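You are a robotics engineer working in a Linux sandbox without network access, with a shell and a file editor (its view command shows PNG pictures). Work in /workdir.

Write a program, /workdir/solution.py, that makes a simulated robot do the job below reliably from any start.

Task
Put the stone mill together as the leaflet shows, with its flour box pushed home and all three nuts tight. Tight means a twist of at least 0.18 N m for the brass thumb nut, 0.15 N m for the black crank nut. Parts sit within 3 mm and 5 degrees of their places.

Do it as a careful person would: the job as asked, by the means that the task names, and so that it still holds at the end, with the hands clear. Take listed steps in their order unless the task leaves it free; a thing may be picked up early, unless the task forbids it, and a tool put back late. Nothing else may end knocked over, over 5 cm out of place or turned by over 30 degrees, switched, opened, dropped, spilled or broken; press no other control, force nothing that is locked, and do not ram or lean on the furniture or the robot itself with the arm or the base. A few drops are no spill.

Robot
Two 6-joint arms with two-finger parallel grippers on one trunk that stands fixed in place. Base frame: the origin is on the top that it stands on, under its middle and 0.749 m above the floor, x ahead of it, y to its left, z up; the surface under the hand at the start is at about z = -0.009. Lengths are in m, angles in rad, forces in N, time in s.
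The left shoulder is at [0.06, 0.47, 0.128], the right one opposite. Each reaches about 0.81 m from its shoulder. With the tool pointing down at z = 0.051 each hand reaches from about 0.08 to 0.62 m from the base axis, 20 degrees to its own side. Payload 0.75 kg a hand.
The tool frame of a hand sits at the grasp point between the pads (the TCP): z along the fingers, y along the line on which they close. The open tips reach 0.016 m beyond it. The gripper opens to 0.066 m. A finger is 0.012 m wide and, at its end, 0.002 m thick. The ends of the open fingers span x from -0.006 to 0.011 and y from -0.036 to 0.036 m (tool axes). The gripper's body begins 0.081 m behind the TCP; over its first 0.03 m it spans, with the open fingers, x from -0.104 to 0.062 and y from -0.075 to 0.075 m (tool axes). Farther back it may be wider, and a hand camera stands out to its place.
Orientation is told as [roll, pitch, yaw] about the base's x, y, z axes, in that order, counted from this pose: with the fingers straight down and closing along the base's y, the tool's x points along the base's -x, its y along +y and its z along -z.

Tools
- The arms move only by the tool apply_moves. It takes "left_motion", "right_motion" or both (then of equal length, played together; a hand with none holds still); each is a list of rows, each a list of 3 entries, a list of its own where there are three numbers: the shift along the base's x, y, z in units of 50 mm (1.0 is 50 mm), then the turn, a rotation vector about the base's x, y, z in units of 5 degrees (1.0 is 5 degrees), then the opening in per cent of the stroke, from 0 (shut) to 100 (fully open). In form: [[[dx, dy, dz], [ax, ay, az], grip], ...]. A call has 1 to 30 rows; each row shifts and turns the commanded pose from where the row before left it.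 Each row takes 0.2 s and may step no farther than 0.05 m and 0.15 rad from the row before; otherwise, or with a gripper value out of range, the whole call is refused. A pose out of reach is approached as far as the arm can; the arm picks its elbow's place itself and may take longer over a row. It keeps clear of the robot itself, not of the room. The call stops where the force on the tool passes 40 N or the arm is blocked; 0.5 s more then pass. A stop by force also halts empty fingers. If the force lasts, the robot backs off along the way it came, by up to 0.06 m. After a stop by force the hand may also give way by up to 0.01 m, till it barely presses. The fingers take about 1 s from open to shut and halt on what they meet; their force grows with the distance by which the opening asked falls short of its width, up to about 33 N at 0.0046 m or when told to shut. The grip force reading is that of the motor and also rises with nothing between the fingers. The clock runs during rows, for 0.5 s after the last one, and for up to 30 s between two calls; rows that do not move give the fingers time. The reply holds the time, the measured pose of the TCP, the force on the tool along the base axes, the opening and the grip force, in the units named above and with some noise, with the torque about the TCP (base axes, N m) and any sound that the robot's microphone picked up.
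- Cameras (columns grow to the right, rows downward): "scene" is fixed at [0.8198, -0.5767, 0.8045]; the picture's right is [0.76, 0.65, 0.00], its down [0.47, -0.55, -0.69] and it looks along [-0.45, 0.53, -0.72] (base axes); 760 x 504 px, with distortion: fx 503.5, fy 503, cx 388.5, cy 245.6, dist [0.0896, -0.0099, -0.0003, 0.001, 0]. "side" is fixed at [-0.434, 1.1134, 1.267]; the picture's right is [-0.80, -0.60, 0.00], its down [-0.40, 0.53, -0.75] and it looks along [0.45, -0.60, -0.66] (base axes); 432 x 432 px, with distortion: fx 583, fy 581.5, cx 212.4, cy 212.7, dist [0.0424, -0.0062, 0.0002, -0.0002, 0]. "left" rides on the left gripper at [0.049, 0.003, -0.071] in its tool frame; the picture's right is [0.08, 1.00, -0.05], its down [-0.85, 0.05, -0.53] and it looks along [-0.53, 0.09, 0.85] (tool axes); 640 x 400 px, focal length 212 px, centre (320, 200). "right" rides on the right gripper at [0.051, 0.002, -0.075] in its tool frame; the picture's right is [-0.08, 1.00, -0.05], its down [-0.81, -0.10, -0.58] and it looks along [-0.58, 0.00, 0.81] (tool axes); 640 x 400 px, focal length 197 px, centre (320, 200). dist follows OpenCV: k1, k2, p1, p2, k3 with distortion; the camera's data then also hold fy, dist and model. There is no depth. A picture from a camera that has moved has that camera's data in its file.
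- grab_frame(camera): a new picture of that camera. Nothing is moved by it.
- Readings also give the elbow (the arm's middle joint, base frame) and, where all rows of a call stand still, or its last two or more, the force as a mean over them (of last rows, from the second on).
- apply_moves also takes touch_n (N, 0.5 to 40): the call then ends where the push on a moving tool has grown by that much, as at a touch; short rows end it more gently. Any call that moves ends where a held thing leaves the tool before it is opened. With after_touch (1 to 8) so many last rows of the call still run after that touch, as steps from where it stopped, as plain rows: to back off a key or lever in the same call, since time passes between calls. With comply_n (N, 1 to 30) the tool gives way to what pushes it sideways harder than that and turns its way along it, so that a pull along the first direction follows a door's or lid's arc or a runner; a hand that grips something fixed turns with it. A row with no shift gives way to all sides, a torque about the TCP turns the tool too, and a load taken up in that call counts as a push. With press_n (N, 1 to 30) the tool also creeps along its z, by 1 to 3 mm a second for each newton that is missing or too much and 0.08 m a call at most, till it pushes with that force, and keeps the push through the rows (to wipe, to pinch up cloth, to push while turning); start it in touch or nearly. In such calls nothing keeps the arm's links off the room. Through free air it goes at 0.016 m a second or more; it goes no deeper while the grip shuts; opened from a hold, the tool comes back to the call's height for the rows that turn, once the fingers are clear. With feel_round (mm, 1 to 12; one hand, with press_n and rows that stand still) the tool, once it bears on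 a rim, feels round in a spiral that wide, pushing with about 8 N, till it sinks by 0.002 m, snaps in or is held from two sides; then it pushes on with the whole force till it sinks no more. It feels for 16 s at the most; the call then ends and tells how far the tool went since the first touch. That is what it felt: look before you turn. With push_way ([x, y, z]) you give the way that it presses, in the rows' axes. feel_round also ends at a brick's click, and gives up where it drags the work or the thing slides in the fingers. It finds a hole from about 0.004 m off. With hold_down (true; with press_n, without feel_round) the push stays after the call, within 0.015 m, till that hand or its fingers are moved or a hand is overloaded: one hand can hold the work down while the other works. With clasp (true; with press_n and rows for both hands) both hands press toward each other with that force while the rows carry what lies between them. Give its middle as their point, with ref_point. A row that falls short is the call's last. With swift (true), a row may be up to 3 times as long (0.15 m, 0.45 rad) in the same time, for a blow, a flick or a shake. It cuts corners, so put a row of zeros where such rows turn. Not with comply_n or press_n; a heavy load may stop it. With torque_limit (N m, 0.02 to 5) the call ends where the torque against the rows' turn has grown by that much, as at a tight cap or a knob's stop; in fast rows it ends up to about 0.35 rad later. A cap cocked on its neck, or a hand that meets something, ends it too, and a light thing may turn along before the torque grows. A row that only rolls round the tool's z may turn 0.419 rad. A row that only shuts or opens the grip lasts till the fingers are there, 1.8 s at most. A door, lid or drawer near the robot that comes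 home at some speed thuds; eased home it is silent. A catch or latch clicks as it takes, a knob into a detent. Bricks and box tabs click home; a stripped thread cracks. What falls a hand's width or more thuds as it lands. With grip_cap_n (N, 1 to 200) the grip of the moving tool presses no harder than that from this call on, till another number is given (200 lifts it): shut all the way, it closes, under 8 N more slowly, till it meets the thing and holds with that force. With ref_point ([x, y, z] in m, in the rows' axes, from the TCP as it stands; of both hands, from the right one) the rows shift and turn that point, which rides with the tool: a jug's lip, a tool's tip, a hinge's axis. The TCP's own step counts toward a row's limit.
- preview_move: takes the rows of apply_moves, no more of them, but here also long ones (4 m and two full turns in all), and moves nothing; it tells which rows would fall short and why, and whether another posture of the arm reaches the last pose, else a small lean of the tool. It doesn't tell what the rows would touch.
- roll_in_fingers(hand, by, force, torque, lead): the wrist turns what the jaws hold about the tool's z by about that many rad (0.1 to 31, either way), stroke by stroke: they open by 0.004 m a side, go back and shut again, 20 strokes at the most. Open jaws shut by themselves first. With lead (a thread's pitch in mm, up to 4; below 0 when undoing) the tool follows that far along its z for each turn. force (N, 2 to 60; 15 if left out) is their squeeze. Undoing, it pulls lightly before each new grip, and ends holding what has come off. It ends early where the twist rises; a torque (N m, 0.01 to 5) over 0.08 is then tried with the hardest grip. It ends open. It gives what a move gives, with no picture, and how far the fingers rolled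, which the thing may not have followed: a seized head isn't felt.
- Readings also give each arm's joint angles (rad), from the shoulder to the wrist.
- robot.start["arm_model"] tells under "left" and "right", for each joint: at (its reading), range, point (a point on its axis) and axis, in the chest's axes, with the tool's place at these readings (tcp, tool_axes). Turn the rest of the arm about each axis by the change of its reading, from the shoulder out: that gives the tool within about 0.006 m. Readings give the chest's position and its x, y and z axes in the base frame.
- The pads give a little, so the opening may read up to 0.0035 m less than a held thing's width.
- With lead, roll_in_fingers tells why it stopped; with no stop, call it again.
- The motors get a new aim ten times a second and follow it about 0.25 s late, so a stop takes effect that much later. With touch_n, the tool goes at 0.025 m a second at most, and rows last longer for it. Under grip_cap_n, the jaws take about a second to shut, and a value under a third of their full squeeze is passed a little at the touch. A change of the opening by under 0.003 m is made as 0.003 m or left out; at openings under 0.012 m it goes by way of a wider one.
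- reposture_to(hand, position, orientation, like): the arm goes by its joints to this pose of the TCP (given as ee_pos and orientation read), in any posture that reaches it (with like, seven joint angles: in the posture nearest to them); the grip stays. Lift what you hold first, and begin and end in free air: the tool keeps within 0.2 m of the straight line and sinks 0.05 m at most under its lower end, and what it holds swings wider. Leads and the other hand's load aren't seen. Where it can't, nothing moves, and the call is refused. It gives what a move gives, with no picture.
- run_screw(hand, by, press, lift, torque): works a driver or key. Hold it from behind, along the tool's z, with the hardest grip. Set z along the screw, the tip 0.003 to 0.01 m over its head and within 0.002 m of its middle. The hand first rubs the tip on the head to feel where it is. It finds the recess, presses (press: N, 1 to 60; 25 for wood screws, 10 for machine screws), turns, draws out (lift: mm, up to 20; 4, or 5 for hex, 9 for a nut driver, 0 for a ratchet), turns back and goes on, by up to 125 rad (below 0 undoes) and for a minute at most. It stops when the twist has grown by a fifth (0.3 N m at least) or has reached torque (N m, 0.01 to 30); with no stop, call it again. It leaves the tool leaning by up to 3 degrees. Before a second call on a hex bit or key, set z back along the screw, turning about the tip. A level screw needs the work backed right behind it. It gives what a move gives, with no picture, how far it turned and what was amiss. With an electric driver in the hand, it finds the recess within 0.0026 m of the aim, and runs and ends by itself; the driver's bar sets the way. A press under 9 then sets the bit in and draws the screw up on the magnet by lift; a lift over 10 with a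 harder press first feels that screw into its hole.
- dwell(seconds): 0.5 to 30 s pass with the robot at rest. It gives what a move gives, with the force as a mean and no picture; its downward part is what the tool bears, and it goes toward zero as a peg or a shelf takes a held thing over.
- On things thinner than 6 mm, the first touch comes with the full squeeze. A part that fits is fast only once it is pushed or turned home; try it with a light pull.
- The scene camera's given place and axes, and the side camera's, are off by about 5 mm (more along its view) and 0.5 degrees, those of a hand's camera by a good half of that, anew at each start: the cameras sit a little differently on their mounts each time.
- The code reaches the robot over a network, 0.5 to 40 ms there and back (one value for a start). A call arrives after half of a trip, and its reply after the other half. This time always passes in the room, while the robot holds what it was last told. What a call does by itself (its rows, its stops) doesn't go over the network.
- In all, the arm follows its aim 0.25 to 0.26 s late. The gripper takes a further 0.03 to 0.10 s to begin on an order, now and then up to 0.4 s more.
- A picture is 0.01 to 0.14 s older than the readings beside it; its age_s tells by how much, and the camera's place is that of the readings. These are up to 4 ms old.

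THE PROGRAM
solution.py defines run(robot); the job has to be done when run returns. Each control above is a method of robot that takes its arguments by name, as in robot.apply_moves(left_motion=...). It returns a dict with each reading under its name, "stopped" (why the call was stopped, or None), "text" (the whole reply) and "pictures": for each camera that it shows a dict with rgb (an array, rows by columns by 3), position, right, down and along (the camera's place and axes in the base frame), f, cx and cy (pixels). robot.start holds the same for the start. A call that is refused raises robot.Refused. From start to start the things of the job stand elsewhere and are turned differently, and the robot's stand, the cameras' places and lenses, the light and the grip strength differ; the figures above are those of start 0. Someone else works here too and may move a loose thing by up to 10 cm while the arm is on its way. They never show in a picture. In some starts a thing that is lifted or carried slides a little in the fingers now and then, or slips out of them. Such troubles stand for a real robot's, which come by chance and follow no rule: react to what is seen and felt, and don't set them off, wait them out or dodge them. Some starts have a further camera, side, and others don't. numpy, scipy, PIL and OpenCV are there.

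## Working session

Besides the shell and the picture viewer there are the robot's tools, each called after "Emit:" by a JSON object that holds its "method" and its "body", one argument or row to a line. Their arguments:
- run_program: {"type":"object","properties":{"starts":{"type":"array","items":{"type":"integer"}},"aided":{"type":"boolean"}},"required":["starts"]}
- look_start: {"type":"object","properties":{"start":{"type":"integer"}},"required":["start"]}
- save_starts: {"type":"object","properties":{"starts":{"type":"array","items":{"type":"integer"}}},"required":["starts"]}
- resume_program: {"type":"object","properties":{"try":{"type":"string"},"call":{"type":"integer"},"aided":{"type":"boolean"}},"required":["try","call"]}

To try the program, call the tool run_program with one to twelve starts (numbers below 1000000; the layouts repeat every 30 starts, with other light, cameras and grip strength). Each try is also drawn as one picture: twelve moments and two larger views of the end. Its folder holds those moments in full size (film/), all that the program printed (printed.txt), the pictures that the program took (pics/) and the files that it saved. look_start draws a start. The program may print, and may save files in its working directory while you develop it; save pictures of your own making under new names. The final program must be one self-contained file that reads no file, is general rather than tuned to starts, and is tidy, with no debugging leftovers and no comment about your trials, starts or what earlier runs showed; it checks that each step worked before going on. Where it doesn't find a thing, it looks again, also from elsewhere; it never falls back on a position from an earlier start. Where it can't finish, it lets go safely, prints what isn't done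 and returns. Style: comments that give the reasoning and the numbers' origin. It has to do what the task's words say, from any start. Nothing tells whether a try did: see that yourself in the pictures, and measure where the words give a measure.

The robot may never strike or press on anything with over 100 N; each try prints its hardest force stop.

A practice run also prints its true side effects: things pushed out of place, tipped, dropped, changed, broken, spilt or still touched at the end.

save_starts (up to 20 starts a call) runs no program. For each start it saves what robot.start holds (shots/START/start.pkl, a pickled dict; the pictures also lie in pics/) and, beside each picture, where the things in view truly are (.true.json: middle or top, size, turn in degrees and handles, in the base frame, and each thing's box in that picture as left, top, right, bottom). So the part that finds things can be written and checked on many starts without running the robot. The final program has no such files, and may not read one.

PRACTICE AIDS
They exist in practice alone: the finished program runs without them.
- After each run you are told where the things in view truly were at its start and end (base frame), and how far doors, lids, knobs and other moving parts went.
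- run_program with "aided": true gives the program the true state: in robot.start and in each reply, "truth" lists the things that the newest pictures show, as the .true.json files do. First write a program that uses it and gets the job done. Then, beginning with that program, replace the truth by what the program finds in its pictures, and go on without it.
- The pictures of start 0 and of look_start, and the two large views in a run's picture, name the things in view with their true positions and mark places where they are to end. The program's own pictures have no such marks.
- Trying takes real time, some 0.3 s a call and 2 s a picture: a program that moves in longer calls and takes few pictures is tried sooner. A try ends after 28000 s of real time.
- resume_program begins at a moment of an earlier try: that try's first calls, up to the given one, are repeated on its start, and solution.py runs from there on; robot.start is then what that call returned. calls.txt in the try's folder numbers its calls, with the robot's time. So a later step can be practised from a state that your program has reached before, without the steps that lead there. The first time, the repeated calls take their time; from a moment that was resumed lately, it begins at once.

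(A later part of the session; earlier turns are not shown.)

```bash
cd /workdir && cat src/g_survey.py src/h_plans.py
```

```text
# ======================================================================================
# Finding the leaflet's stand and the loose parts
# ======================================================================================

CELL = 0.003
LAYERS = (0.005, 0.014, 0.026, 0.04, 0.056)  # heights that tell the parts' outlines apart


def spun(body, yaws):
    """Its poses when turned about the vertical through its middle."""
    return shift(*body.middle) @ turn(2, yaws) @ shift(*-body.middle) @ body.pose


def overlap(a, b):
    """Whether two bodies share more room than errors of measurement would explain."""
    apart = norm((a.middle - b.middle)[:2])
    return apart < 0.015 or apart < a.radius + b.radius and any(
        np.mean(one.distance(other.to_world(sparse_points(other.shape))) < 0.001) > 0.25
        for one, other in ((a, b), (b, a)))


def paper_map(view):
    """Where a picture shows white with fine print on it."""
    white = view.smooth.min(2)
    paper = cv2.morphologyEx(white, cv2.MORPH_CLOSE, np.ones((25, 25)))
    ink = cv2.morphologyEx(white, cv2.MORPH_BLACKHAT, np.ones((7, 7))) > 30
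    return np.float32(ramp(paper / np.percentile(white, 99), 0.75, 0.92) * ramp(blur(ink, 7), 0.02, 0.15))


def likely_places(layers, part):
    """Cells, best first, where the layers are full within a part and empty round it."""
    steps = np.arange(-(reach := int((part.radius + 0.014) / CELL)), reach + 1) * CELL
    z, x, y = np.meshgrid(LAYERS, steps, steps, indexing="ij")
    scores, grid = [], table_grid(CELL, 0)
    for yaw in np.arange(0, np.pi, 15 * DEG):
        gap = part.at(turn(2, yaw) @ part.pose).distance(np.stack([x, y, z], -1))
        inside, around = gap < 0.002, (gap > 0.006) & (gap < 0.014)
        kernels = np.float32(inside / inside.sum() - around / around.sum())
        scores.append(sum(cv2.filter2D(layer, -1, kernel) for layer, kernel in zip(layers, kernels)))
    return peaks(np.max(scores, 0) * (norm(grid) < 0.8), 13, 0.05)


class Surveyor(MillFinder):
    def fit_leaflet(self, views, poses, spreads):
        """The leaflet, if its sheet's edges suit the pictures near one of the poses."""
        def best(guesses):
            fits = [(fit_pose(views, [Body("sheet", SHEET, pose, scale)],
                              [0.02, 0.02, 0.001, 0, 0, 0.1], self.mill, spreads), scale)
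                    for pose, scale in guesses]
            return max(fits, key=lambda found: found[0].support, default=(Fit(np.eye(4)), 1))

        fit, _ = best((pose, 1) for pose in poses)
        fit, scale = best((fit.pose, scale) for scale in np.arange(0.92, 1.1, 0.025))
        return [Body("leaflet", LEAFLET, fit.pose, scale)] * bool(len(poses) and fit.support > 0.55)

    def leaflet_places(self, views):
        """Poses at which the pictures agree on a printed sheet of its size and lean."""
        grid, maps = table_grid(0.015, self.table), [paper_map(view) for view in views]
        rows, layers = apply(SHEET_FRAME, np.outer([30, 90, 150, 210, 270, 350], [0, 1, 0])) * MM, []
        for row in rows:
            points = (grid + row * UP).reshape(-1, 3)
            shown = np.array([view.shows(points) for view in views])
            paper = [view.sample(view.project(points), image) for view, image in zip(views, maps)]
            layers.append(((shown * paper).sum(0) / (shown.sum(0) + 1)).reshape(grid.shape[:2]))
        everywhere, poses, scores = shift(*grid.reshape(-1, 3).T), [], []
        for trials in (everywhere @ turn(2, yaw * DEG) for yaw in range(0, 360, 6)):
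            facing = np.sum(trials[:, :2, 1] * (trials[:, :2, 3] - [0.3, 0]), 1) > 0
            trials, score = trials[facing], 0
            for (row, layer), x in itertools.product(zip(rows, layers), np.linspace(-0.27, 0.27, 7)):
                cells = (apply(trials, row + [x, 0, 0]) - grid[0, 0])[:, :2] / 0.015
                weight = 1 / 25 if abs(x) < 0.21 and row[2] < 0.265 else -0.5 / 17
                score += weight * ndimage.map_coordinates(layer, cells.T, order=1)
            poses.append(trials[score > 0.15])
            scores.append(score[score > 0.15])
        poses, scores = np.concatenate(poses), np.concatenate(scores)
        ends, places = apply(poses, [[-0.2, 0, 0], [0.2, 0, 0]]), []
        while scores.any() and len(places) < 10:
            places.append(poses[scores.argmax()])
            scores[norm(ends - ends[scores.argmax()]).max(1) < 0.08] = 0
        return places

    def read_table(self, view):
        """For each pixel: how much it looks like each material (warm, black, green, speckled),
        and whether it shows the table's plane rather than something known."""
        u, v = np.meshgrid(*(np.arange(1.5, size, 4) for size in view.size))
        rays = view.rays(np.c_[u.ravel(), v.ravel()])
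        points = view.eye + rays * (view.eye[2] - self.table) / np.maximum(-rays[:, 2:], 0.15)
        shown = (view.shows(points, self.things()) & (rays[:, 2] < -0.15)).reshape(u.shape)
        near = shown & (norm(points - [0.25, 0, 0]) < 0.5).reshape(u.shape)
        # Logarithms of brightness, of red over blue, and of green over both.
        tints = np.log(view.smooth + 20) @ np.float32([[1 / 3, 1, -0.5], [1 / 3, 0, 1], [1 / 3, -1, -0.5]])
        coarse = tints[2::4, 2::4]
        usual = table = np.median(coarse[near] if near.sum() > 100 else coarse.reshape(-1, 3), 0)
        for spread in (24, 12, 8):  # the bare table's own look follows the light and soft shadows
            bare = shown * np.exp(-np.sum(((coarse - table) / [0.3, 0.08, 0.05]) ** 2, 2))
            table = usual + (blur(bare[..., None] * (coarse - usual), spread)
                             / (blur(bare, spread)[..., None] + 0.002))
        bright, warm, green = np.moveaxis(tints - cv2.resize(table, view.size), -1, 0)
        grain = np.sqrt(blur((bright - blur(bright, 2)) ** 2, 1.5))
        shown = cv2.resize(cv2.erode(np.float32(shown), None), view.size)
        materials = [ramp(warm, 0.12, 0.28), ramp(-bright, 0.35, 0.7) * ramp(np.hypot(warm, green), 0.2, 0.1),
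                     ramp(green - warm / 2, 0.06, 0.16),
                     ramp(grain, 0.03, 0.07) * ramp(blur(bright, 2), -0.8, -0.5) * ramp(warm, 0.45, 0.3)]
        return np.float32(np.dstack([*materials, np.ones_like(shown)]) * shown[..., None])

    def carve(self, views):
        """For each material and layer, a map of where all pictures show that material."""
        grid = table_grid(CELL, self.table)
        sums = np.zeros((len(LAYERS), *grid.shape[:2], 5), np.float32)
        for view in views:
            materials = self.read_table(view)
            weight = np.float32(np.minimum(0.3 / norm(grid - view.eye), 1) ** 2)[..., None]
            for layer, height in zip(sums, LAYERS):
                layer += weight * view.sample(view.project(grid + height * UP), materials)
        return np.moveaxis(sums[..., :4] / (sums[..., 4:] + 0.15), -1, 0) ** 2

    def match(self, part, views, reach):
        """Put the part where its edges suit the five nearest pictures; give how well."""
        probes = part.to_world(part.shape.corners[::5])
        views = sorted(views, key=lambda view: -self.sharpness(view, probes).sum()
                       + norm(view.eye - part.middle))[:5]
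        looks = 1 if lean(part.pose) > 0.5 else 24 if part.name in STONES else LOOKS[part.name]
        for yaws in (range(0, 360 // looks, 15), [-8, -4, 0, 4, 8] if looks < 24 else [0]):
            score, part.pose = search(views, part, spun(part, np.radians(yaws)), reach, 0.003,
                                      self.things())[0]
        return 0 if any(overlap(part, other) for other in self.loose) else score

    def identify(self, names, views, toppled=False):
        """Those of the named parts that the pictures show, each at a place of its own."""
        layers, found = self.carve(views), []
        for name in dict.fromkeys(names):
            models = ways_to_lie(name, self.scale) if toppled else [laid_down(name, self.scale)]
            material, tries = layers[MATERIALS.get(name, 0)], 8 if LOOKS[name] > 2 else 4
            for model, index in ((model, index) for model in models
                                 for index in likely_places(material, model)[:tries]):
                part = model.at(shift(*table_grid(CELL, self.table)[index]) @ model.pose)
                score = self.match(part, views, 0.015)
                # The two stones differ by 3 mm in height, and the runner is the warmer in colour.
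                warmth = blur(np.sqrt(layers[0, 1]), 6)[index] - 0.2
                found.append((score + {"bed": -0.3, "runner": 0.3}.get(name, 0) * min(warmth, 0.2), part))
        places, scores, parts = [], np.zeros((len(names), len(found))), {}
        for score, part in sorted(found, key=lambda item: -item[0]):
            place = next((k for k, other in enumerate(places) if overlap(part, other)), len(places))
            places += [part] * (place == len(places))
            if score > 0.64 and parts.setdefault((part.name, place), part) is part:
                scores[np.equal(names, part.name), place] = score
        chosen = [parts[names[row], place] for row, place
                  in zip(*linear_sum_assignment(scores, maximize=True)) if scores[row, place]]
        return [part for part in chosen
                if not any(overlap(part, other) for other in chosen if other.radius > part.radius)]

    def find(self, names, views=(), near=None):
        """Find the named parts, first near a place if one is given, with more and more pictures.
        The last round begins afresh, in case something was moved meanwhile."""
        points, views = table_grid(0.03, self.table + 0.01).reshape(-1, 3), list(views)
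        points = points[(norm(points) < 0.73) & (points[:, 0] > -0.13)
                        & (np.min([body.distance(points) for body in self.things()], 0) > 0)]
        rounds = [(points, views, 2, 0.012), (points, views, 2.5, 0.004), (points, [], 4, 0.004)]
        if near is not None:
            rounds.insert(0, (points[np.argsort(norm(points - near))[:80]], views, 2.5, 0.06))
        self.unseen = TALLEST if "block" in names else 0.055
        for wanted, views, times, least in rounds:
            toppled = near is not None or not views
            self.survey(wanted, views, times, least)
            parts = self.identify(names, views, toppled)
            if len(parts) == len(names):
                self.loose, self.unseen = self.loose + parts, 0.0
                self.doubtful += [part for part in parts if toppled and part.name in TOPPLED]
                return parts
        seen = [part.name for part in parts]
        missing = sorted({name for name in names if names.count(name) > seen.count(name)})
        raise Stuck("this is nowhere to be seen: " + ", ".join(missing))

    def sharpness(self, view, points):
        """How well a picture shows points: fully from 0.3 m, where a nut is 17 px wide."""
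        return view.shows(points, self.things()) * np.minimum(0.3 / norm(points - view.eye), 1) ** 3

    def survey(self, points, views, times, least):
        """Add pictures till the points have each been seen well so many times, or till no
        picture is left that would add the least share of that."""
        need = np.full(len(points), float(times)) - sum(self.sharpness(view, points) for view in views)
        for arm in sorted(self.arms, key=lambda arm: norm(points.mean(0) - arm.shoulder)):
            swing, reach, height, tilt, yaw = combinations(
                np.arange(-1.2, 2.1, 0.3) * arm.mirror, (0.18, 0.3, 0.42, 0.54), (0.2, 0.26),
                (-0.2, 0.3), (-1.3, 0, 1.3))
            joints = arm.solve(shift(*arm.shoulder[:2], self.table) @ turn(2, swing)
                               @ shift(reach, 0, height) @ turn(1, np.pi - tilt) @ turn(2, yaw))
            joints = joints[slack(joints) > 0.05]
            joints = joints[self.room(arm, joints) > TRAVEL_ROOM]
            trial, gains = View(self.robot.start["pictures"][arm.side]), []
            for tool in arm.forward(joints):
                trial.pose, trial.blockers = tool @ arm.mount, [arm.bodies()[0].at(tool)]
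                gains.append(self.sharpness(trial, points))
            own = norm(points - arm.shoulder) < norm(points - self.other(arm).shoulder) + 0.15
            while gains and (gain := (own * np.minimum(need, gains).clip(0)).mean(1) / 2).max() > least:
                self.go_to_best(arm, joints, 0.1 * norm(joints - arm.joints) - gain / gain.max())
                views.append(self.look(arm))
                need -= self.sharpness(views[-1], points) + 0.02
            self.park(arm)


# ======================================================================================
# Choosing the arm, the hold and, where one move won't do, a place to set a part down
# ======================================================================================

TAKE_SPARE, DROP_SPARE = 0.016, 0.010  # the fingers' opening beyond a part's width
HOVER = 0.03                           # how far over its first gate a carried part arrives


@functools.cache
def hold_poses(shape, scale, hold, steepest):
    about, slant, flip, tilt = np.radians(combinations(hold.turns, hold.slants, [0, 180],
                                                       range(-steepest, steepest + 1, 10)))
    poses = (shift(hold.axis * scale * MM) @ turn(2, about) @ shift(*np.multiply(hold.point, scale * MM))
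             @ turn(0, slant) @ turn(2, flip) @ turn(1, np.pi + tilt) @ shift(*-PAD))
    # Leaning fingers must not cut into a curved wall by more than the pads give.
    fingers = fingertip_shape(hold.width * scale).points[::6] * MM
    return [pose for pose in poses if shape.distance(apply(pose, fingers) / (scale * MM)).min() > -1.7]


def upside_down(part):
    return lean(part.pose) > 135 * DEG


def grasps(part, holds=None):
    """All tool poses (in the part's frame) that hold it, with each one's width and cost."""
    steepest = 160 if upside_down(part) else 70
    found = [(pose, hold.width * part.scale * MM, hold.cost) for hold in holds or HOLDS[part.name]
             for pose in hold_poses(part.shape, part.scale, hold, steepest)]
    return map(np.array, zip(*found))


def alike(name, pose):
    """All poses in which a part looks as it does in this one."""
    return pose @ turn(2, np.arange(LOOKS[name]) * 2 * np.pi / LOOKS[name])


def most_like(pose, poses):
    return poses[np.sum(poses[:, :3, :3] * pose[:3, :3], (1, 2)).argmax()]


class Plan:
    def __init__(self, cost=np.inf, arm=None, grasp=None, width=None, goal=None):
        self.cost, self.arm, self.grasp, self.width, self.goal = cost, arm, grasp, width, goal


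class Planner(Surveyor):
    def in_mill(self, place, yaw=0.0):
        return self.mill[0].pose @ shift(*np.multiply(place, self.scale * MM)) @ turn(2, yaw)

    def strain(self, arm, tools, way):
        """What it costs to work at tool poses and along a way from them: infinite out of reach;
        high for a leaning tool, a joint near its limit, a long reach (a soft, sticky arm),
        or a reach past the mast between the arms."""
        joints = arm.solve(tools)
        least = np.minimum(slack(joints), slack(arm.solve(shift(*way) @ tools)))
        cost = (np.pi - lean(tools)) ** 2 + 2 * loads(joints)[0] + 2 * np.exp(-np.abs(least) / 0.12)
        past_mast = ramp(tools[..., 1, 3] * arm.mirror, -0.1, 0.1) * (joints[..., 0] * arm.mirror > 1.35)
        cost += 8 * past_mast
        for bad in (bad for side, bad in self.shunned if side is arm):
            cost += 2 * np.exp(-norm((joints - bad) * [2, 2, 2, 2, 2, 1]) ** 2)
        return np.where(least > 0.03, cost, np.inf)

    def effort(self, arm, tools, openings, way, ignore, other=()):
        """The strain, and more where the open gripper has little room beside other things."""
        cost = self.strain(arm, tools, way)
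        openings = np.broadcast_to(np.minimum(openings, STROKE), cost.shape)
        for opening, gone in itertools.product(np.unique(openings), np.arange(0.003, norm(way), 0.03)):
            chosen = np.isfinite(cost) & (openings == opening)
            if chosen.any():
                poses, back = np.unique(tools[chosen].round(5), axis=0, return_inverse=True)
                room = self.room(arm, arm.solve(shift(*gone * unit(way)) @ poses), opening,
                                 ignore=ignore, floor=0.003, other=other)[back.ravel()]
                spread = 0.005 if gone < 0.01 else 0.008
                cost[chosen] += np.where(room > 0.002, 2 * np.exp(-np.abs(room) / spread), np.inf)
        return cost

    def lift_way(self, part):
        """The spindle has to come out of its block first."""
        return UP * (0.06 if part.name == "spindle" else 0.045)

    def plan(self, part, goals, way, now=None, holds=None):
        """The cheapest way to bring a part (from the pose now) to one of the goals in one move."""
        holds, widths, extra = grasps(part, holds)
        now, best = part.pose if now is None else now, Plan()
        for arm in self.arms:
            take = self.effort(arm, now @ holds, widths + TAKE_SPARE, self.lift_way(part), [part])
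            able = np.flatnonzero(np.isfinite(take))
            if len(able):
                cost = (extra + take / 2)[able] + self.effort(arm, goals[:, None] @ holds[able],
                                                              widths[able] + DROP_SPARE, way, [part])
                goal, k = np.unravel_index(cost.argmin(), cost.shape)
                if cost.min() < best.cost:
                    best = Plan(cost.min(), arm, holds[able[k]], widths[able[k]], goals[goal])
        return best

    def lane(self):
        """The room that the box needs in front of the mill."""
        return Body("lane", LANE, self.mill[0].pose, self.scale)

    def free_places(self, part, on_side=False):
        """Poses for a part on the table between the arms, two fingers' width from all else."""
        model = laid_down(part.name, part.scale, *TOPPLED.get(part.name, [])[:on_side])
        x, y, z = combinations(np.arange(0.12, 0.55, 0.035), np.arange(-0.42, 0.43, 0.035),
                               [self.table + 0.005])
        room = np.min([body.distance(np.c_[x, y, z]) - 0.02 * (body is self.mill[0])
                       for body in [*self.others(part), self.lane()]], 0)
        free = room > norm(model.to_world(model.shape.corners)[:, :2]).max() + 0.025
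        looks = 1 if on_side else LOOKS[part.name]
        yaws = np.radians(range(0, 360 // looks, 15 if looks > 1 else 20))
        places = shift(x[free], y[free], self.table)[:, None] @ turn(2, yaws) @ model.pose
        return places.reshape(-1, 4, 4)

    def plan_by_table(self, part, goals, way):
        """A move to a free place from which the goals are reached; its cost is that of both.
        A part that is upside down comes to lie on its side."""
        holds, widths, extra = grasps(part)
        places, lift = self.free_places(part, bool(upside_down(part))), self.lift_way(part)
        there, onward = [], []
        for arm in self.arms:
            take = self.effort(arm, part.pose @ holds, widths + TAKE_SPARE, lift, [part])
            put = self.effort(arm, goals[:, None] @ holds, widths + DROP_SPARE, way, [part]).min(0)
            for costs, known in ((there, take / 2), (onward, extra + put)):
                few = np.argsort(known)[:40]
                between = self.strain(arm, places[:, None] @ holds[few], lift)
                costs.append((known[few] + between / 2).min(1))
        rough, best = np.min(there, 0) + np.min(onward, 0), Plan()
        for _ in range(12):
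            if not len(rough) or rough.min() >= best.cost - 1:
                break
            place = places[rough.argmin()]
            rough[norm(places[:, :3, 3] - place[:3, 3]) < 0.05] = np.inf
            first = self.plan(part, alike(part.name, place), lift)
            first.cost = first.cost / 2 + self.plan(part, goals, way, place).cost
            best = min(best, first, key=lambda plan: plan.cost)
        return best

    def plan_drag(self, part):
        """Where to hook the shut fingertips 4 mm deep into a flat part's hole, and where to drag
        it: nearer to the shoulder and into the open."""
        best, cramped = Plan(), min(gap_to(self.others(part), part) - 0.002, 0.01)
        about, tilt = np.radians(combinations(range(0, 360, 15), range(-65, 66, 10)))
        lowest = shift(-PAD[0] + 0.0049 * np.sign(tilt), 0, -0.016)  # the tips' lower corner
        ways = 0.07 * turn(2, np.arange(0, 360, 30) * DEG)[:, :3, 0]
        for way, hole, arm in itertools.product(ways, part.shape.holes, self.arms):
            gaps = [gap_to(self.others(part), part.at(shift(*share * way) @ part.pose))
                    for share in (0.3, 0.6, 1)]
            cost = 30 * way @ unit(part.middle - arm.shoulder) - 40 * min(gaps[-1], 0.04)
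            if part.shape.high[2] < 20 and min(gaps) > cramped:
                point = np.r_[hole.middle[:2], part.shape.high[2] - 4] * part.scale * MM
                hooks = shift(*point) @ turn(2, about) @ turn(1, np.pi + tilt) @ lowest
                costs = cost + self.effort(arm, part.pose @ hooks, 0, way, [part])
                if costs.min() < best.cost:
                    best = Plan(costs.min(), arm, hooks[costs.argmin()], 0, shift(*way) @ part.pose)
        return best
```

```bash
cd /workdir && cat src/i_hands.py src/j_fit.py src/k_box.py
```

```text
# ======================================================================================
# Taking, carrying and setting down
# ======================================================================================

class Hands(Planner):
    def turned_to_holes(self, stone, views, others):
        """A stone is speckled all over, but its two small holes are evenly dark."""
        angles = np.arange(0, 360, 3) * DEG
        radius = abs(stone.shape.holes[1].middle[1])
        spots = np.c_[outline(disc(1.8, 0, radius), 8), np.full(8, stone.shape.high[2] - 0.5)]
        points = stone.to_world(apply(turn(2, angles), spots)).reshape(-1, 3)
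        darkness = 0
        for view in views:
            bright = view.sample(view.project(points)).mean(1).reshape(-1, 8)
            bright = bright.mean(1) + bright.std(1)
            shown = view.shows(points, others).reshape(-1, 8).all(1)
            darkness += (shown * (1 - bright / np.median(bright))).reshape(2, -1).sum(0)
        return stone.at(stone.pose @ turn(2, angles[np.argmax(darkness)]))

    def spot(self, part, views, reach):
        """Measure the pose of a part from close by; None if it isn't there."""
        others, guesses = self.others(part), [part.pose]
        yaws = (np.arange(0, 90, 15) * DEG if part.name == "spindle" and lean(part.pose) < 0.5
                else np.linspace(-8, 8, 5) * reach)
        guesses += [pose for _, pose in search(views, part, spun(part, yaws), reach, others=others)[:4]]
        if part.name in STONES:  # their speckles mislead that search
            guesses += [*shift(*combinations(*[np.linspace(-0.5, 0.5, 5) * reach] * 2)) @ part.pose]
        tilt = 0.03 if part.name == "spindle" or part.pose[2, 3] > self.table + 0.03 else 0.003
        leeway = [0.005, 0.005, 0.002, tilt, tilt, 0.1]
        fits = [fit_pose(views, [part.at(guess)], leeway, others) for guess in guesses]
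        fit = max(fits, key=lambda fit: fit.support + 0.02 * (fit is fits[0]))
        if part.name in STONES and reach > 0.005:
            fit = fit_pose(views, [self.turned_to_holes(part.at(fit.pose), views, others)], leeway,
                           others, (2, 1.3, 0.8))
        if fit.support > (0.33 if reach > 0.005 else 0.25):
            part.pose = fit.pose
            return fit

    def look_at(self, arm, point, count=2):
        """Close pictures of a point, from well apart."""
        joints, distance, dip, bearing, _ = self.lookouts(arm, point, (0.13, 0.15, 0.18, 0.23),
                                                          (20, 35, 50, 70), range(-90, 91, 30), 10)
        views, costs = [], 15 * distance + np.abs(dip - 35 * DEG)
        for _ in range(count):
            chosen = self.go_to_best(arm, joints, costs + 0.3 * norm(joints - arm.joints))
            costs = costs + 2 * np.cos(bearing - bearing[chosen]) ** 2
            views.append(self.look(arm))
        return views

    def tell_way_up(self, part):
        """Look closely at a part that may have toppled. Each edge that a guess foretells speaks
        for it if it is seen, and against it if not."""
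        def evidence(pose):
            fits = []
            for view in views:
                part.pose = pose
                fits.append(self.spot(part, [view], 0.004) or Fit(pose))
            return sum(fit.count * (fit.support - 0.33) for fit in fits)

        arm, guesses = self.nearest(part.middle), []
        self.park(self.other(arm))
        views = self.look_at(arm, part.middle, 3)
        for model in ways_to_lie(part.name, part.scale):
            yaws = np.radians(range(0, 360, 10) if abs(model.pose[2, 2]) < 0.5 or LOOKS[part.name] == 1 else [0])
            poses = shift(*part.middle[:2], self.table) @ turn(2, yaws) @ model.pose
            guesses += [pose for _, pose in search(views, part, poses, 0.015, 0.002, self.others(part))[:6]]
        part.pose = max(guesses, key=evidence)

    def reach_for(self, part, plan, opening):
        """Come down on a part, looking twice on the way."""
        arm, expected = plan.arm, part.pose
        self.park(self.other(arm))
        arm.local = np.eye(4)
        self.travel(arm, arm.solve(shift(*self.lift_way(part)) @ part.pose @ plan.grasp), opening)
        for reach, height in ((0.015, 0.022), (0.003, 0.016)):
            if not self.spot(part, [self.look(arm)], reach):
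                raise Moved(part)
            part.pose = most_like(expected, alike(part.name, part.pose))
            if norm(step_between(expected, part.pose) / ([0.015] * 3 + [0.2] * 3)) > 1:
                raise Trouble(f"the {part.name} lies otherwise than planned")
            arm.settle(shift(z=height) @ part.pose @ plan.grasp, 0.002 if reach > 0.005 else 0.0012)
        arm.settle(shift(z=0.003) @ part.pose @ plan.grasp, 0.002, 0.03)
        arm.settle(part.pose @ plan.grasp, 0.0012, 0.02)

    def drag(self, part, plan):
        arm = plan.arm
        self.reach_for(part, plan, 0)
        way = plan.goal[:3, 3] - part.pose[:3, 3]
        arm.move(shift(*way[:2], -0.002) @ part.pose @ plan.grasp, 0.03, touching=True)
        arm.move(shift(z=0.04) @ arm.pose, 0.05)
        part.pose = plan.goal
        raise Moved(part, "had to be dragged into reach")

    def grip(self, part, plan):
        arm = plan.arm
        self.reach_for(part, plan, plan.width + TAKE_SPARE)
        arm.set_opening(0)
        if abs(arm.opening + 0.0015 - plan.width) > 0.003 + 0.03 * plan.width or arm.opening < 0.0015:
            arm.set_opening(plan.width + TAKE_SPARE)
            raise Moved(part)
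        # The pads have pushed the part into their middle and square to themselves.
        slip = step_between(np.eye(4), inverse(arm.pose) @ part.pose @ plan.grasp)
        self.loose.remove(part)
        arm.held = part.at(nudged(np.eye(4), slip * [1, 0, 1, 0, 1, 0]) @ inverse(plan.grasp))

    def take(self, part, plan):
        arm = plan.arm
        self.grip(part, plan)
        arm.move(shift(*self.lift_way(part)) @ arm.pose, 0.06)
        self.check_hold(arm, self.look(arm))

    def check_hold(self, arm, view):
        """Measure how the part lies between the pads: it can slide and turn in their plane."""
        held, to_tool = arm.held, arm.mount @ inverse(view.pose)
        own = View(view.picture, arm.mount, [view.blockers[0].at(np.eye(4))]
                   + [body.at(to_tool @ body.pose) for body in self.mill])
        x, z, tilt = combinations(np.arange(-5, 6), np.arange(-8, 9), np.arange(-12, 13, 1.5))
        slips = shift(x * MM + PAD[0], 0, z * MM + PAD[2]) @ turn(1, tilt * DEG) @ shift(*-PAD)
        scores = own.move_scores(*own.edges(held, gap=3), slips) - 0.005 * norm(np.c_[x, z, tilt])
        firm, slid = (fit_pose([own], [held.at(pose)], [0.002, 0.0005, 0.001, 0.02, 0.05, 0.02],
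                               pivot=PAD) for pose in (held.pose, slips[scores.argmax()] @ held.pose))
        fit = slid if slid.support > firm.support + 0.03 else firm
        held.pose = fit.pose
        return fit

    def sight(self, arm):
        """One picture shows both the mill and the held part."""
        view = self.look(arm)
        carried = [arm.held.at(arm.pose @ arm.held.pose)] if arm.held else []
        correction = self.anchor(view, carried)
        if correction is not None:
            arm.local = correction @ arm.local
        if arm.held:
            self.check_hold(arm, view)
        return view

    def let_go(self, arm, way=0.04 * UP):
        """Open the fingers a little and draw them up; the part counts as loose again."""
        part = arm.held.at(arm.pose @ arm.held.pose)
        arm.set_opening(arm.opening + 0.0015 + DROP_SPARE)
        arm.held = None
        self.loose.append(part)
        arm.move(shift(*way) @ arm.pose, 0.06)
        return part

    def set_down(self, arm, goal):
        self.travel(arm, arm.solve(shift(z=0.04) @ goal @ inverse(arm.held.pose)))
        self.check_hold(arm, self.look(arm))
        for height, speed in ((0.007, 0.05), (-0.002, 0.015)):
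            arm.move(shift(z=height) @ goal @ inverse(arm.held.pose), speed, touching=height < 0)
        self.let_go(arm).pose = goal


# ======================================================================================
# Fitting the parts that are lowered into place
# ======================================================================================

SAG = 6 * DEG  # of the crank on the spindle's square, till its nut holds it


class Fitter(Hands):
    def top_gate(self, seat):
        """The height of the highest thing that the part has to get over."""
        threaded = any(body.name == "spindle" for body in self.mill) and not any(seat.place[:2])
        return SPINDLE_TIP if threaded else seat.gates[0]

    def over_seat(self, seat, goal, height):
        """The part's pose with its foot at a height (mm) in the mill. Till the bridge is on the
        studs, the spindle leans in its bush, and what goes over it has to follow."""
        pose = shift(z=(height - seat.place[2]) * self.scale * MM) @ goal
        if seat.gates[0] > STUD_TIP and (seat.name != "bridge" or height > STUD_TIP + 6):
            spindle = self.named("spindle")
            pose[:2, 3] = spindle.to_world([0, 0, min(height, SPINDLE_TIP) - FOOT])[:2]
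            if seat.name in ("runner", "crank"):
                pose = pose @ turn(2, wrap(heading(spindle.pose) - heading(pose), np.pi / 2))
        return pose

    def height(self, arm):
        """Of the held part's foot, in the mill's mm."""
        return self.mill[0].to_shape((arm.pose @ arm.held.pose)[:3, 3])[2]

    def ease_down(self, arm, seat, goal):
        """Lower the held part to its rest; False if it sticks for good. The fits have about
        0.5 mm of play, the arm errs by as much and the hold gives way at about 8 N. So the part
        goes down wriggling, in steps that press with 5 N at most where it catches on a gate;
        there it is lifted clear and comes down a little aside."""
        def tool(height):
            return shift(*aside) @ self.over_seat(seat, goal, height) @ inverse(arm.held.pose)

        aside, catches, end = np.zeros(2), 0, seat.rest
        twist = {"bed": 1, "runner": 2, "crank": 2, "casing": 0.4, "bridge": 0.4}.get(seat.name, 0)
        while catches < 10:
            before = self.height(arm)
            ahead = [before - gate - 3 for gate in [*seat.gates, end] if gate < before + 4]
            free = min(ahead, default=0) > 5
            step = min(*ahead, 12) if free else 4 + 0.3 * catches
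            arm.wriggle(tool(max(before - step, end - 3)), arm.held.pose[:3, 3],
                        0.0006 if free else 0.001, twist * (1 + catches / 3) * DEG,
                        6 if free else 12)
            height = self.height(arm)
            if height < end + (2.5 if before - height < 1 else 0.5):
                self.sight(arm)
                if self.height(arm) < end + 3:
                    return True
            elif before - height < 1:
                catches += 1
                aside = 0.0004 * catches ** 0.5 * np.array([np.cos(2.4 * catches), np.sin(2.4 * catches)])
                arm.move(tool(height + 4), 0.02, touching=True)
                self.sight(arm)
            elif free:
                aside = np.zeros(2)
        return False

    def inspect(self, point, arm=None):
        """Close pictures of a point on the mill, by the hand that is there unless one is named."""
        arm = arm or min(self.arms, key=lambda arm: norm(arm.pose[:3, 3] - point))
        self.park(self.other(arm))
        views = self.look_at(arm, point)
        for view in views:
            self.anchor(view)
        return views

    def measure_spindle(self, views):
        spindle = self.named("spindle")
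        others = self.others(spindle)
        fits = [fit_pose(views, [spindle.at(spindle.pose @ turn(2, yaw * DEG))],
                         [0.0002, 0.0002, 0.001, 0.03, 0.03, 0.1], others, (6, 4, 2.5, 1.5, 0.8))
                for yaw in (0, -15, 15, -30, 30, 45)]
        best = max(fits, key=lambda fit: fit.support + 0.02 * (fit is fits[0]))
        spindle.pose = best.pose
        return fits

    def put_on(self, arm, seat, goal):
        def tool(height):
            return self.over_seat(seat, goal, height) @ inverse(arm.held.pose)

        self.travel(arm, arm.solve(shift(z=HOVER) @ tool(self.top_gate(seat))))
        self.sight(arm)
        arm.move(tool(seat.gates[0] + 12), 0.05)
        self.sight(arm)
        arm.move(tool(seat.gates[0] + 4), 0.03)
        if not self.ease_down(arm, seat, goal) and self.height(arm) > seat.gates[0] - 6:
            self.shunned.append((arm, arm.joints))
            arm.move(tool(self.top_gate(seat) + 20), 0.04)
            raise Trouble(f"the {seat.name} doesn't go on")

    def measure_among(self, part, poses, views):
        """Fit a part that lies near one of the poses, most likely the first; give the support."""
        fits = [fit_pose(views, [part.at(pose)], [0.001, 0.001, 0.003, 0.05, 0.05, 0.05],
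                         self.others(part), (4, 2.5, 1.5, 0.8)) for pose in poses]
        fit = max(fits, key=lambda fit: fit.support * fit.count / (fit.count + 10) + 0.05 * (fit is fits[0]))
        part.pose = fit.pose
        return fit.support * (fit.count > 30)

    def rests(self, part, seat):
        """Within the task's 3 mm and 5 degrees; a nut comes straight only as it is turned."""
        x, y, z = self.mill[0].to_shape(part.pose[:3, 3]) - [*seat.place[:2], seat.rest]
        return (np.hypot(x, y) < 3.5 and abs(z) < 2.5 + seat.screwed
                and lean(part.pose) < (10 if seat.name == "crank" or seat.screwed else 4) * DEG)

    def nearest_goal(self, part, seat):
        return most_like(part.pose, alike(seat.name, self.in_mill(seat.place, seat.yaw)))

    def by_seat(self, part, seat):
        """Whether a part of the seat's kind is in it or over it."""
        x, y, z = self.mill[0].to_shape(part.pose[:3, 3]) - seat.place
        return part.name == seat.name and np.hypot(x, y) < 25 and z > -10

    def seen_by_seat(self, part, seat):
        """Look closely for a part in its seat or caught above it, and measure it."""
        goal = self.nearest_goal(part, seat)
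        home = self.over_seat(seat, goal, seat.rest)
        poses = [home @ turn(1, SAG * (seat.name == "crank")), part.pose]
        poses += [self.over_seat(seat, goal, z) for z in np.arange(seat.rest, seat.gates[0] + 3, 5)]
        poses += [shift(z=0.006) @ home @ turn(0, tilt * DEG) for tilt in (-7, 7)]
        views = self.inspect(self.mill[0].to_world([*seat.place[:2], seat.rest + 20]))
        return self.measure_among(part, poses, views) > 0.33

    def check_seat(self, arm, part, seat):
        """Measure a part that has just been let go: at a glance, else from close by."""
        home = self.over_seat(seat, self.nearest_goal(part, seat), seat.rest)
        poses = [home @ turn(1, SAG * (seat.name == "crank")), part.pose]
        if not (self.rests(part, seat) and self.measure_among(part, poses, [self.sight(arm)]) > 0.5
                and self.rests(part, seat)):
            part.pose = poses[1]
            if not self.seen_by_seat(part, seat):
                raise Moved(part)

    def see_home(self, part, seat):
        """Take hold again of a part that has stayed up, till it lies in its seat."""
        for _ in range(4):
            goal = self.nearest_goal(part, seat)
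            if self.rests(part, seat):
                self.loose.remove(part)
                free = seat.name in ("hopper", *TURNING) or seat.screwed
                self.mill.append(part if free else part.at(goal))
                return
            plan = self.plan(part, goal[None], 0.01 * UP)
            if plan.arm is None:
                break
            arm = plan.arm
            self.grip(part, plan)
            self.sight(arm)
            lifted = self.over_seat(seat, goal, self.height(arm) + 4) @ inverse(arm.held.pose)
            arm.move(lifted, 0.02, touching=True)
            self.sight(arm)
            self.ease_down(arm, seat, goal)
            part = self.let_go(arm)
            self.check_seat(arm, part, seat)
        raise Trouble(f"the {seat.name} is stuck above its seat")


# ======================================================================================
# The flour box
# ======================================================================================

BOX_OUT = 38  # mm; this far out, the finger behind its front is still clear of the base


class Drawer(Fitter):
    def box_pose(self, out, lift=0.0):
        return self.in_mill((FRONT - out, 0, SEATS[0].rest + lift))

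    def box_out(self, pose):
        return FRONT - self.mill[0].to_shape(pose[:3, 3])[0]

    def slide(self, arm, end):
        """Work the held box in or out till it stands out by so much; False if it sticks for good.
        The arm is softer across its reach than along it, so a long push turns into a side
        force that jams the box. Hence short steps, wriggling, and another line after each catch."""
        aside, catches = np.zeros(2), 0
        while catches < 10:
            before = self.box_out(arm.pose @ arm.held.pose)
            way = np.sign(end - before)
            out = before + way * min(9, abs(end - before) + 3)
            goal = self.box_pose(out, 0.8) @ shift(0, *aside) @ inverse(arm.held.pose)
            arm.wriggle(goal, arm.held.pose[:3, 3], 0.0015, 0.7 * DEG, 12)
            gone = way * (self.box_out(arm.pose @ arm.held.pose) - before)
            if gone > abs(end - before) - 1:
                return True
            if gone < 2:
                catches += 1
                aside = 0.0007 * catches ** 0.5 * np.array([np.cos(2.4 * catches), 0.6 * np.sin(2.4 * catches)])
                arm.move(self.box_pose(before - 4 * way, 0.8) @ shift(0, *aside) @ inverse(arm.held.pose), 0.02, touching=True)
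                self.sight(arm)
        return False

    def slide_in(self, arm):
        """The 92 mm long box has 2 mm of play sideways and in height."""
        def tool(out, lift):
            return self.box_pose(out, lift) @ inverse(arm.held.pose)

        self.travel(arm, arm.solve(tool(110, 30)))
        self.sight(arm)
        arm.move(tool(106, 6), 0.04)
        self.sight(arm)
        arm.move(tool(97, 1.5), 0.02)
        if not self.slide(arm, BOX_OUT):
            self.slide(arm, 100)
            raise Trouble("the box doesn't go in")
        return self.let_go(arm)

    def push_home(self, box):
        """Push it in by its knob, each time aiming farther beyond home, till it is seen there."""
        for beyond in (3, 6, 10, 15):
            plan = self.plan(box, self.box_pose(0)[None], 0.02 * UP, holds=BY_KNOB)
            if plan.arm is None:
                break
            arm = plan.arm
            self.grip(box, plan)
            self.sight(arm)
            self.slide(arm, 0)
            box = self.let_go(arm, 0.04 * UP - 0.02 * self.mill[0].pose[:3, 0])
            box.pose = self.box_pose(max(self.box_out(box.pose), 0))
            views = self.inspect(box.to_world([-10, 0, 25]))
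            self.measure_among(box, [self.box_pose(out) for out in range(0, BOX_OUT + 9, 3)], views)
            if self.box_out(box.pose) < 1.5:
                self.loose.remove(box)
                self.mill.append(box)
                return
        raise Stuck("the box doesn't go home")
```

```bash
cd /workdir && cat src/l_nuts.py src/m_job.py
```

```text
# ======================================================================================
# Running the nuts down and tightening them
# ======================================================================================

NUT_TURNS = 6.0    # from a thread's tip to the seat: 7.5 mm of M8, or 5 mm of M5
LIGHT_GRIP = 12    # N; the pads then slip on a seated nut at about 0.2 N m
TIGHT = 0.3        # N m; the task's 0.18 and 0.15, and room for the reading's error
ENOUGH = 0.22      # N m; will do where the pads keep slipping even in the hardest grip
NUT_SPARE = 0.012  # the opening beyond a nut's width, on the way back
CAGE_SPARE = 0.005


class Screwer(Drawer):
    def arc(self, arm, nut, hold, opening, other):
        """The cost and the tool poses of the best stroke that turns a nut clockwise."""
        tools = nut.pose @ turn(2, np.arange(0, -720, -7.5) * DEG) @ hold
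        under = self.named("bridge")
        costs = self.effort(arm, shift(z=-0.007) @ tools, opening + 0.008, 0.01 * UP, [nut, under], other)
        jerks = np.abs(np.diff(arm.solve(tools), axis=0)).max(1) > 0.4
        best = np.inf, tools[:0]
        for first, count in itertools.product(range(48), range(6, 42)):
            run = slice(first, first + count)
            cost = costs[run].max() + 40 / count
            if cost < best[0] and not jerks[run][:-1].any():
                best = cost, tools[run]
        return best

    def best_stroke(self, nut, arms, other=()):
        hold, = HOLDS[nut.name]
        poses = (shift(*np.multiply(hold.point, self.scale * MM))
                 @ turn(1, np.pi + np.radians(range(-60, 61, 10))) @ shift(*-PAD))
        opening = hold.width * self.scale * MM + NUT_SPARE
        return min(((*self.arc(arm, nut, pose, opening, other), arm) for arm in arms for pose in poses),
                   key=lambda stroke: stroke[0])

    def plan_cage(self, nut):
        """A hold round the crank's handle for one hand, and a stroke for the other one."""
        crank, level = self.named("crank"), self.in_mill(SEATS[-2].place, SEATS[-2].yaw)
        holds, (width, *_), _ = grasps(crank, BY_HANDLE)
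        tools, options = shift(z=-0.003) @ level @ holds, []
        for helper in self.arms:
            costs = self.effort(helper, tools, width + TAKE_SPARE, 0.03 * UP, [crank])
            outward = np.round(np.degrees(np.arcsin(-holds[:, 0, 2])), -1)
            for tilt, flip in itertools.product(range(30, 71, 10), (-1, 1)):
                k = np.argmin(np.where((outward == tilt) & (flip * holds[:, 2, 0] > 0), costs, np.inf))
                if np.isfinite(costs[k]):
                    # The helper counts as 12 mm nearer: the robot keeps its two hands apart.
                    near = helper.bodies(shift(*-0.012 * level[:3, 0]) @ tools[k], width + CAGE_SPARE)
                    cost, *stroke = self.best_stroke(nut, [self.other(helper)], near)
                    options.append((cost + costs[k] / 3, Plan(0, helper, holds[k], width), stroke))
        return min(options, key=lambda option: option[0], default=(np.inf, None, (None, None)))

    def cage(self, plan):
        """Put the fingers loosely round the handle: it can't go round, but it can come level.
        Then lead it to where the leaflet shows it."""
        arm, crank = plan.arm, self.named("crank")
        self.park(self.other(arm))
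        self.travel(arm, arm.solve(crank.pose @ plan.grasp @ shift(z=-0.035)), plan.width + 0.03)
        self.spot(crank, [self.sight(arm)], 0.01)
        goal = self.in_mill(SEATS[-2].place, SEATS[-2].yaw)
        yaws = np.linspace(heading(inverse(goal) @ crank.pose), 2 * DEG, 6)  # 2 degrees of play
        tools = shift(z=-0.003) @ goal @ turn(2, yaws) @ plan.grasp @ shift(z=0.003)
        arm.settle(tools[0], 0.0015, 0.03)
        arm.set_opening(plan.width + CAGE_SPARE)
        arm.trace(tools, touching=True)
        crank.pose = goal

    def twist(self, arm):
        """The torque on a nut. Of all joints the wrist's roll has the least friction (0.04 N m),
        and it feels the share that lies along the tool."""
        along = arm.told_pose[:3, 2]
        return np.dot(arm.reply[arm.side + "_ft_torque"], along) / along[2] - 0.04

    def pull_tight(self, arm, tools):
        """Turn on in steps of 4 degrees till the twist is TIGHT; give the highest one felt."""
        tools, peak = [tool for a, b in zip(tools[:12], tools[1:])
                       for tool in (nudged(a, step_between(a, b) / 2), b)], 0.0
        for count, tool in enumerate(tools):
            arm.trace([tool], touching=True)
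            peak = max(peak, self.twist(arm))
            if peak > TIGHT or count >= 6 and peak < 0.1:
                break
        return peak

    def screw(self, arm, tools, nut, seat):
        """Run a nut down with a light grip, stroke by stroke, and pull it tight with a hard one."""
        opening = HOLDS[nut.name][0].width * self.scale * MM + NUT_SPARE
        way = (nut.pose - self.in_mill(seat.place))[2, 3]
        needed = NUT_TURNS if way > 0.002 else 1.0
        self.travel(arm, arm.solve(shift(z=0.025) @ tools[0]), opening)
        self.sight(arm)
        turns, next_try, peaks, tight = 0.0, needed + 0.2, [], False
        while not tight and turns < needed + 4 and np.sum(np.greater(peaks, 0.1)) < 4:
            stroke = shift(z=-way * min(turns / needed, 1)) @ tools
            arm.settle(stroke[0], 0.0012)
            if turns < next_try:
                arm.set_opening(0, grip_cap_n=LIGHT_GRIP)
                if not arm.trace(stroke[1:], touching=True, torque_limit=0.1 if turns > needed - 2 else 0.5):
                    next_try = turns
            else:
                arm.set_opening(0, grip_cap_n=200)
                peaks.append(self.pull_tight(arm, stroke))
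                tight = peaks[-1] > TIGHT or np.sum(np.greater(peaks, ENOUGH)) > 1
                next_try = turns + 0.5 * (peaks[-1] < 0.1)
            arm.set_opening(opening, grip_cap_n=200)
            reached = np.argmin(norm(arm.solve(stroke) - arm.joints))
            turns += max(reached, 1) / 48
            if not tight:
                arm.trace(stroke[reached::-1])
                arm.restate_aim()
        arm.move(shift(z=0.03) @ arm.pose, 0.05)
        nut.pose = shift(z=-way) @ nut.pose
        return tight

    def tighten(self, seat):
        nut = self.mill[-1]
        nut.pose = self.over_seat(seat, self.in_mill(seat.place), self.mill[0].to_shape(nut.pose[:3, 3])[2])
        if seat.name == "crank nut":  # the spindle turns freely, so the crank has to be held
            cost, cage, (tools, arm) = self.plan_cage(nut)
        else:
            (cost, tools, arm), cage = self.best_stroke(nut, self.arms), None
        if not np.isfinite(cost):
            raise Stuck(f"the {seat.name} can't be reached for turning")
        self.cage(cage) if cage else self.park(self.other(arm))
        try:
            tight = self.screw(arm, tools, nut, seat)
        finally:
            if cage:
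                cage.arm.set_opening(cage.width + 0.025)
                cage.arm.move(cage.arm.pose @ shift(z=-0.035), 0.04)
        views = self.inspect(nut.middle, arm)
        if self.measure_among(nut, shift(z=np.array([0, 0.003, 0.006])) @ nut.pose, views) < 0.3 and not tight:
            raise Moved(self.mill.pop(), "has come off")
        if not tight or self.mill[0].to_shape(nut.pose[:3, 3])[2] > seat.place[2] + 2.5:
            raise Trouble(f"the {seat.name} isn't tight")


# ======================================================================================
# The job
# ======================================================================================

class Job(Screwer):
    def __init__(self, robot):
        super().__init__(robot)
        self.todo = list(SEATS)
        self.lost = []      # parts that have to be looked for
        self.carried = None  # the plan by which the latest part was taken

    def get_bearings(self):
        """Find the leaflet's stand and the base, calibrate, then find the loose parts."""
        views, self.unseen = [], TALLEST
        for arm in self.arms:
            for swing in (1.0, 1.8, 0.2):  # folded up like this, the arms pass over everything
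                self.travel(arm, PARKED + np.eye(6)[0] * swing * arm.mirror)
                views.append(self.look(arm))
            self.park(arm)
        fixed = self.fixed_views()
        self.loose = self.fit_leaflet(views + fixed, self.leaflet_places(views + fixed), (12, 8, 6))
        for base in self.find_base(fixed)[:2] or self.find_base(views)[:2]:
            if views := self.calibrate(base):
                break
        else:
            raise Stuck("the mill's base is nowhere to be seen")
        rough = [leaflet.pose for leaflet in self.loose] or self.leaflet_places(views)
        self.loose = self.fit_leaflet(views, rough, (10, 6, 4, 2)) or self.loose
        self.find(["block"] + [seat.name for seat in SEATS if seat.name != "spindle"], views)
        self.loose.append(self.spindle_in_block())

    def spindle_in_block(self):
        pose = self.named("block").pose @ shift(z=4 * self.scale * MM)
        return Body("spindle", SHAPES["spindle"], pose, self.scale)

    def goals(self, name):
        """The poses to which the next part of that name is carried, and the way it comes by."""
        seat = next(seat for seat in self.todo if seat.name == name)
        if name == "box":
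            return self.box_pose(BOX_OUT)[None], -0.075 * self.mill[0].pose[:3, 0]
        rise = (self.top_gate(seat) - seat.place[2]) * self.scale * MM + HOVER
        return alike(name, self.in_mill(seat.place, seat.yaw)), rise * UP

    def movable(self):
        """The loose parts that can be set down elsewhere; the spindle doesn't stand by itself."""
        return [part for part in self.loose if part.name in HOLDS and part.name != "spindle"]

    def shift_aside(self, part, dearest=np.inf):
        """Move a part to a free and handy place, if there is a plan that costs less than that."""
        plan = self.plan_by_table(part, *self.goals(part.name))
        if plan.cost < dearest:
            self.take(part, plan)
            self.set_down(plan.arm, plan.goal)
        return plan.cost < dearest

    def make_room(self, part):
        """No hand gets at the part: shift a close neighbour, or else drag the part itself."""
        for other in sorted(self.movable(), key=lambda other: gap_to([other], part)):
            if other is not part and gap_to([other], part) < 0.06 and self.shift_aside(other):
                return
        plan = self.plan_drag(part)
        if plan.arm is None:
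            raise Stuck(f"no hand can get at the {part.name}")
        self.drag(part, plan)

    def in_the_way(self, part):
        """Whether a part lies in the box's lane, or where the growing mill would shut it in."""
        if gap_to([self.lane()], part) < 0 or gap_to(self.mill, part) > 0.08:
            return gap_to([self.lane()], part) < 0
        earlier = itertools.takewhile(lambda seat: seat.name != part.name, SEATS)
        built = [Body(seat.name, SHAPES[seat.name], self.in_mill(seat.place, seat.yaw), self.scale)
                 for seat in earlier]
        holds, widths, extra = grasps(part)
        now, later = (min(np.min(extra + self.effort(arm, part.pose @ holds, widths + TAKE_SPARE,
                                                     self.lift_way(part), [part], others))
                          for arm in self.arms) for others in ([], built))
        return later > now + 2

    def fetch(self, name):
        """Take up a part in a hold that suits its seat, by way of the table if need be."""
        for _ in range(6):
            plan, part = min(((self.plan(part, *self.goals(name)), part) for part in self.loose
                              if part.name == name), key=lambda found: found[0].cost)
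            if plan.cost > 5 and part in self.movable() and self.shift_aside(part, plan.cost - 0.5):
                continue
            if plan.arm is None:
                self.make_room(part)
                continue
            if name in ("runner", "bridge", "crank"):
                self.measure_spindle(self.inspect(self.named("spindle").to_world([0, 0, 110]), plan.arm))
            self.carried = plan
            return self.take(part, plan)
        raise Stuck(f"no hand can bring the {name} to its seat")

    def put_box_in(self):
        if norm(self.named("box").pose[:3, 3] - self.box_pose(20)[:3, 3]) > 0.04:
            for part in self.movable():
                if part.name != "box" and self.in_the_way(part):
                    self.shift_aside(part)
            self.fetch("box")
            self.slide_in(self.carried.arm)
        self.push_home(self.named("box"))

    def put_in(self, seat):
        part = next((part for part in self.loose if self.by_seat(part, seat)), None)
        if part is None:
            if not any(arm.held for arm in self.arms):
                self.fetch(seat.name)
            arm = self.carried.arm
            self.put_on(arm, seat, self.carried.goal)
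            part = self.let_go(arm)
            self.check_seat(arm, part, seat)
        self.see_home(part, seat)

    def look_for(self, part, seat):
        """Find a lost part: by its seat if it was over that, the spindle in its block, else
        on the table."""
        last = part.middle * [1, 1, 0]
        if seat.gates and self.by_seat(part, seat) and self.seen_by_seat(part, seat):
            return self.loose.append(part)
        if part.name == "spindle":
            part, arm = self.spindle_in_block(), self.nearest(self.named("block").middle)
            self.loose.append(part)  # for the arm to keep clear of
            try:
                views = self.look_at(arm, part.middle, 1)
            finally:
                self.loose.remove(part)
            if self.spot(part, views, 0.015):
                return self.loose.append(part)
        self.find([part.name], near=last)

    def miss(self, part):
        """Note that a part isn't where it was; the spindle may have gone with its block."""
        for body in [self.named("block")] * (part.name == "spindle" and part in self.loose) + [part]:
            self.lost.append(body)
            if body in self.loose:
                self.loose.remove(body)

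    def recover(self, seat):
        """Get back to knowing where everything is, and to empty hands but for the spindle."""
        for arm in self.arms:
            if arm.held and arm.held.name != "spindle":
                self.put_away(arm)
        while self.lost:
            self.look_for(self.lost[0], seat)
            self.lost.pop(0)
        while self.doubtful:
            self.tell_way_up(self.doubtful.pop())

    def put_away(self, arm):
        """Set a held part down at the handiest free place."""
        places = self.free_places(arm.held)
        places = np.array([alike(arm.held.name, place) for place in places]).reshape(-1, 4, 4)
        tools = places @ inverse(arm.held.pose)
        few = np.argsort(self.strain(arm, tools, 0.05 * UP) + 5 * norm(tools[:, :3, 3] - arm.pose[:3, 3]))[:300]
        costs = self.effort(arm, tools[few], arm.opening + DROP_SPARE, 0.05 * UP, [])
        self.set_down(arm, places[few[costs.argmin()]])

    def do_step(self, seat):
        self.shunned = []
        for _ in range(8):
            try:
                if not self.loose or self.unseen and not self.lost:
                    self.get_bearings()
                self.recover(seat)
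                if seat.name == "box":
                    return self.put_box_in()
                if len(self.mill) + len(self.todo) == len(SEATS) + 1:
                    self.put_in(seat)
                return self.tighten(seat) if seat.screwed else None
            except Trouble as trouble:
                print(f"At the {seat.name}: {trouble}.")
                if isinstance(trouble, Moved):
                    self.miss(trouble.part)
        raise Stuck(f"the {seat.name} has failed eight times")

    def withdraw(self):
        for arm in sorted(self.arms, key=lambda arm: -arm.pose[2, 3]):
            with contextlib.suppress(Trouble):
                if arm.held:
                    self.put_away(arm)
                self.park(arm)

    def work(self):
        try:
            while self.todo:
                self.do_step(self.todo[0])
                self.todo.pop(0)
            print("The mill is put together.")
        except (Stuck, Trouble, self.robot.Refused) as reason:
            print(f"Stopped, since {reason}. Not done: {', '.join(seat.name for seat in self.todo)}.")
        self.withdraw()


def run(robot):
    Job(robot).work()
```

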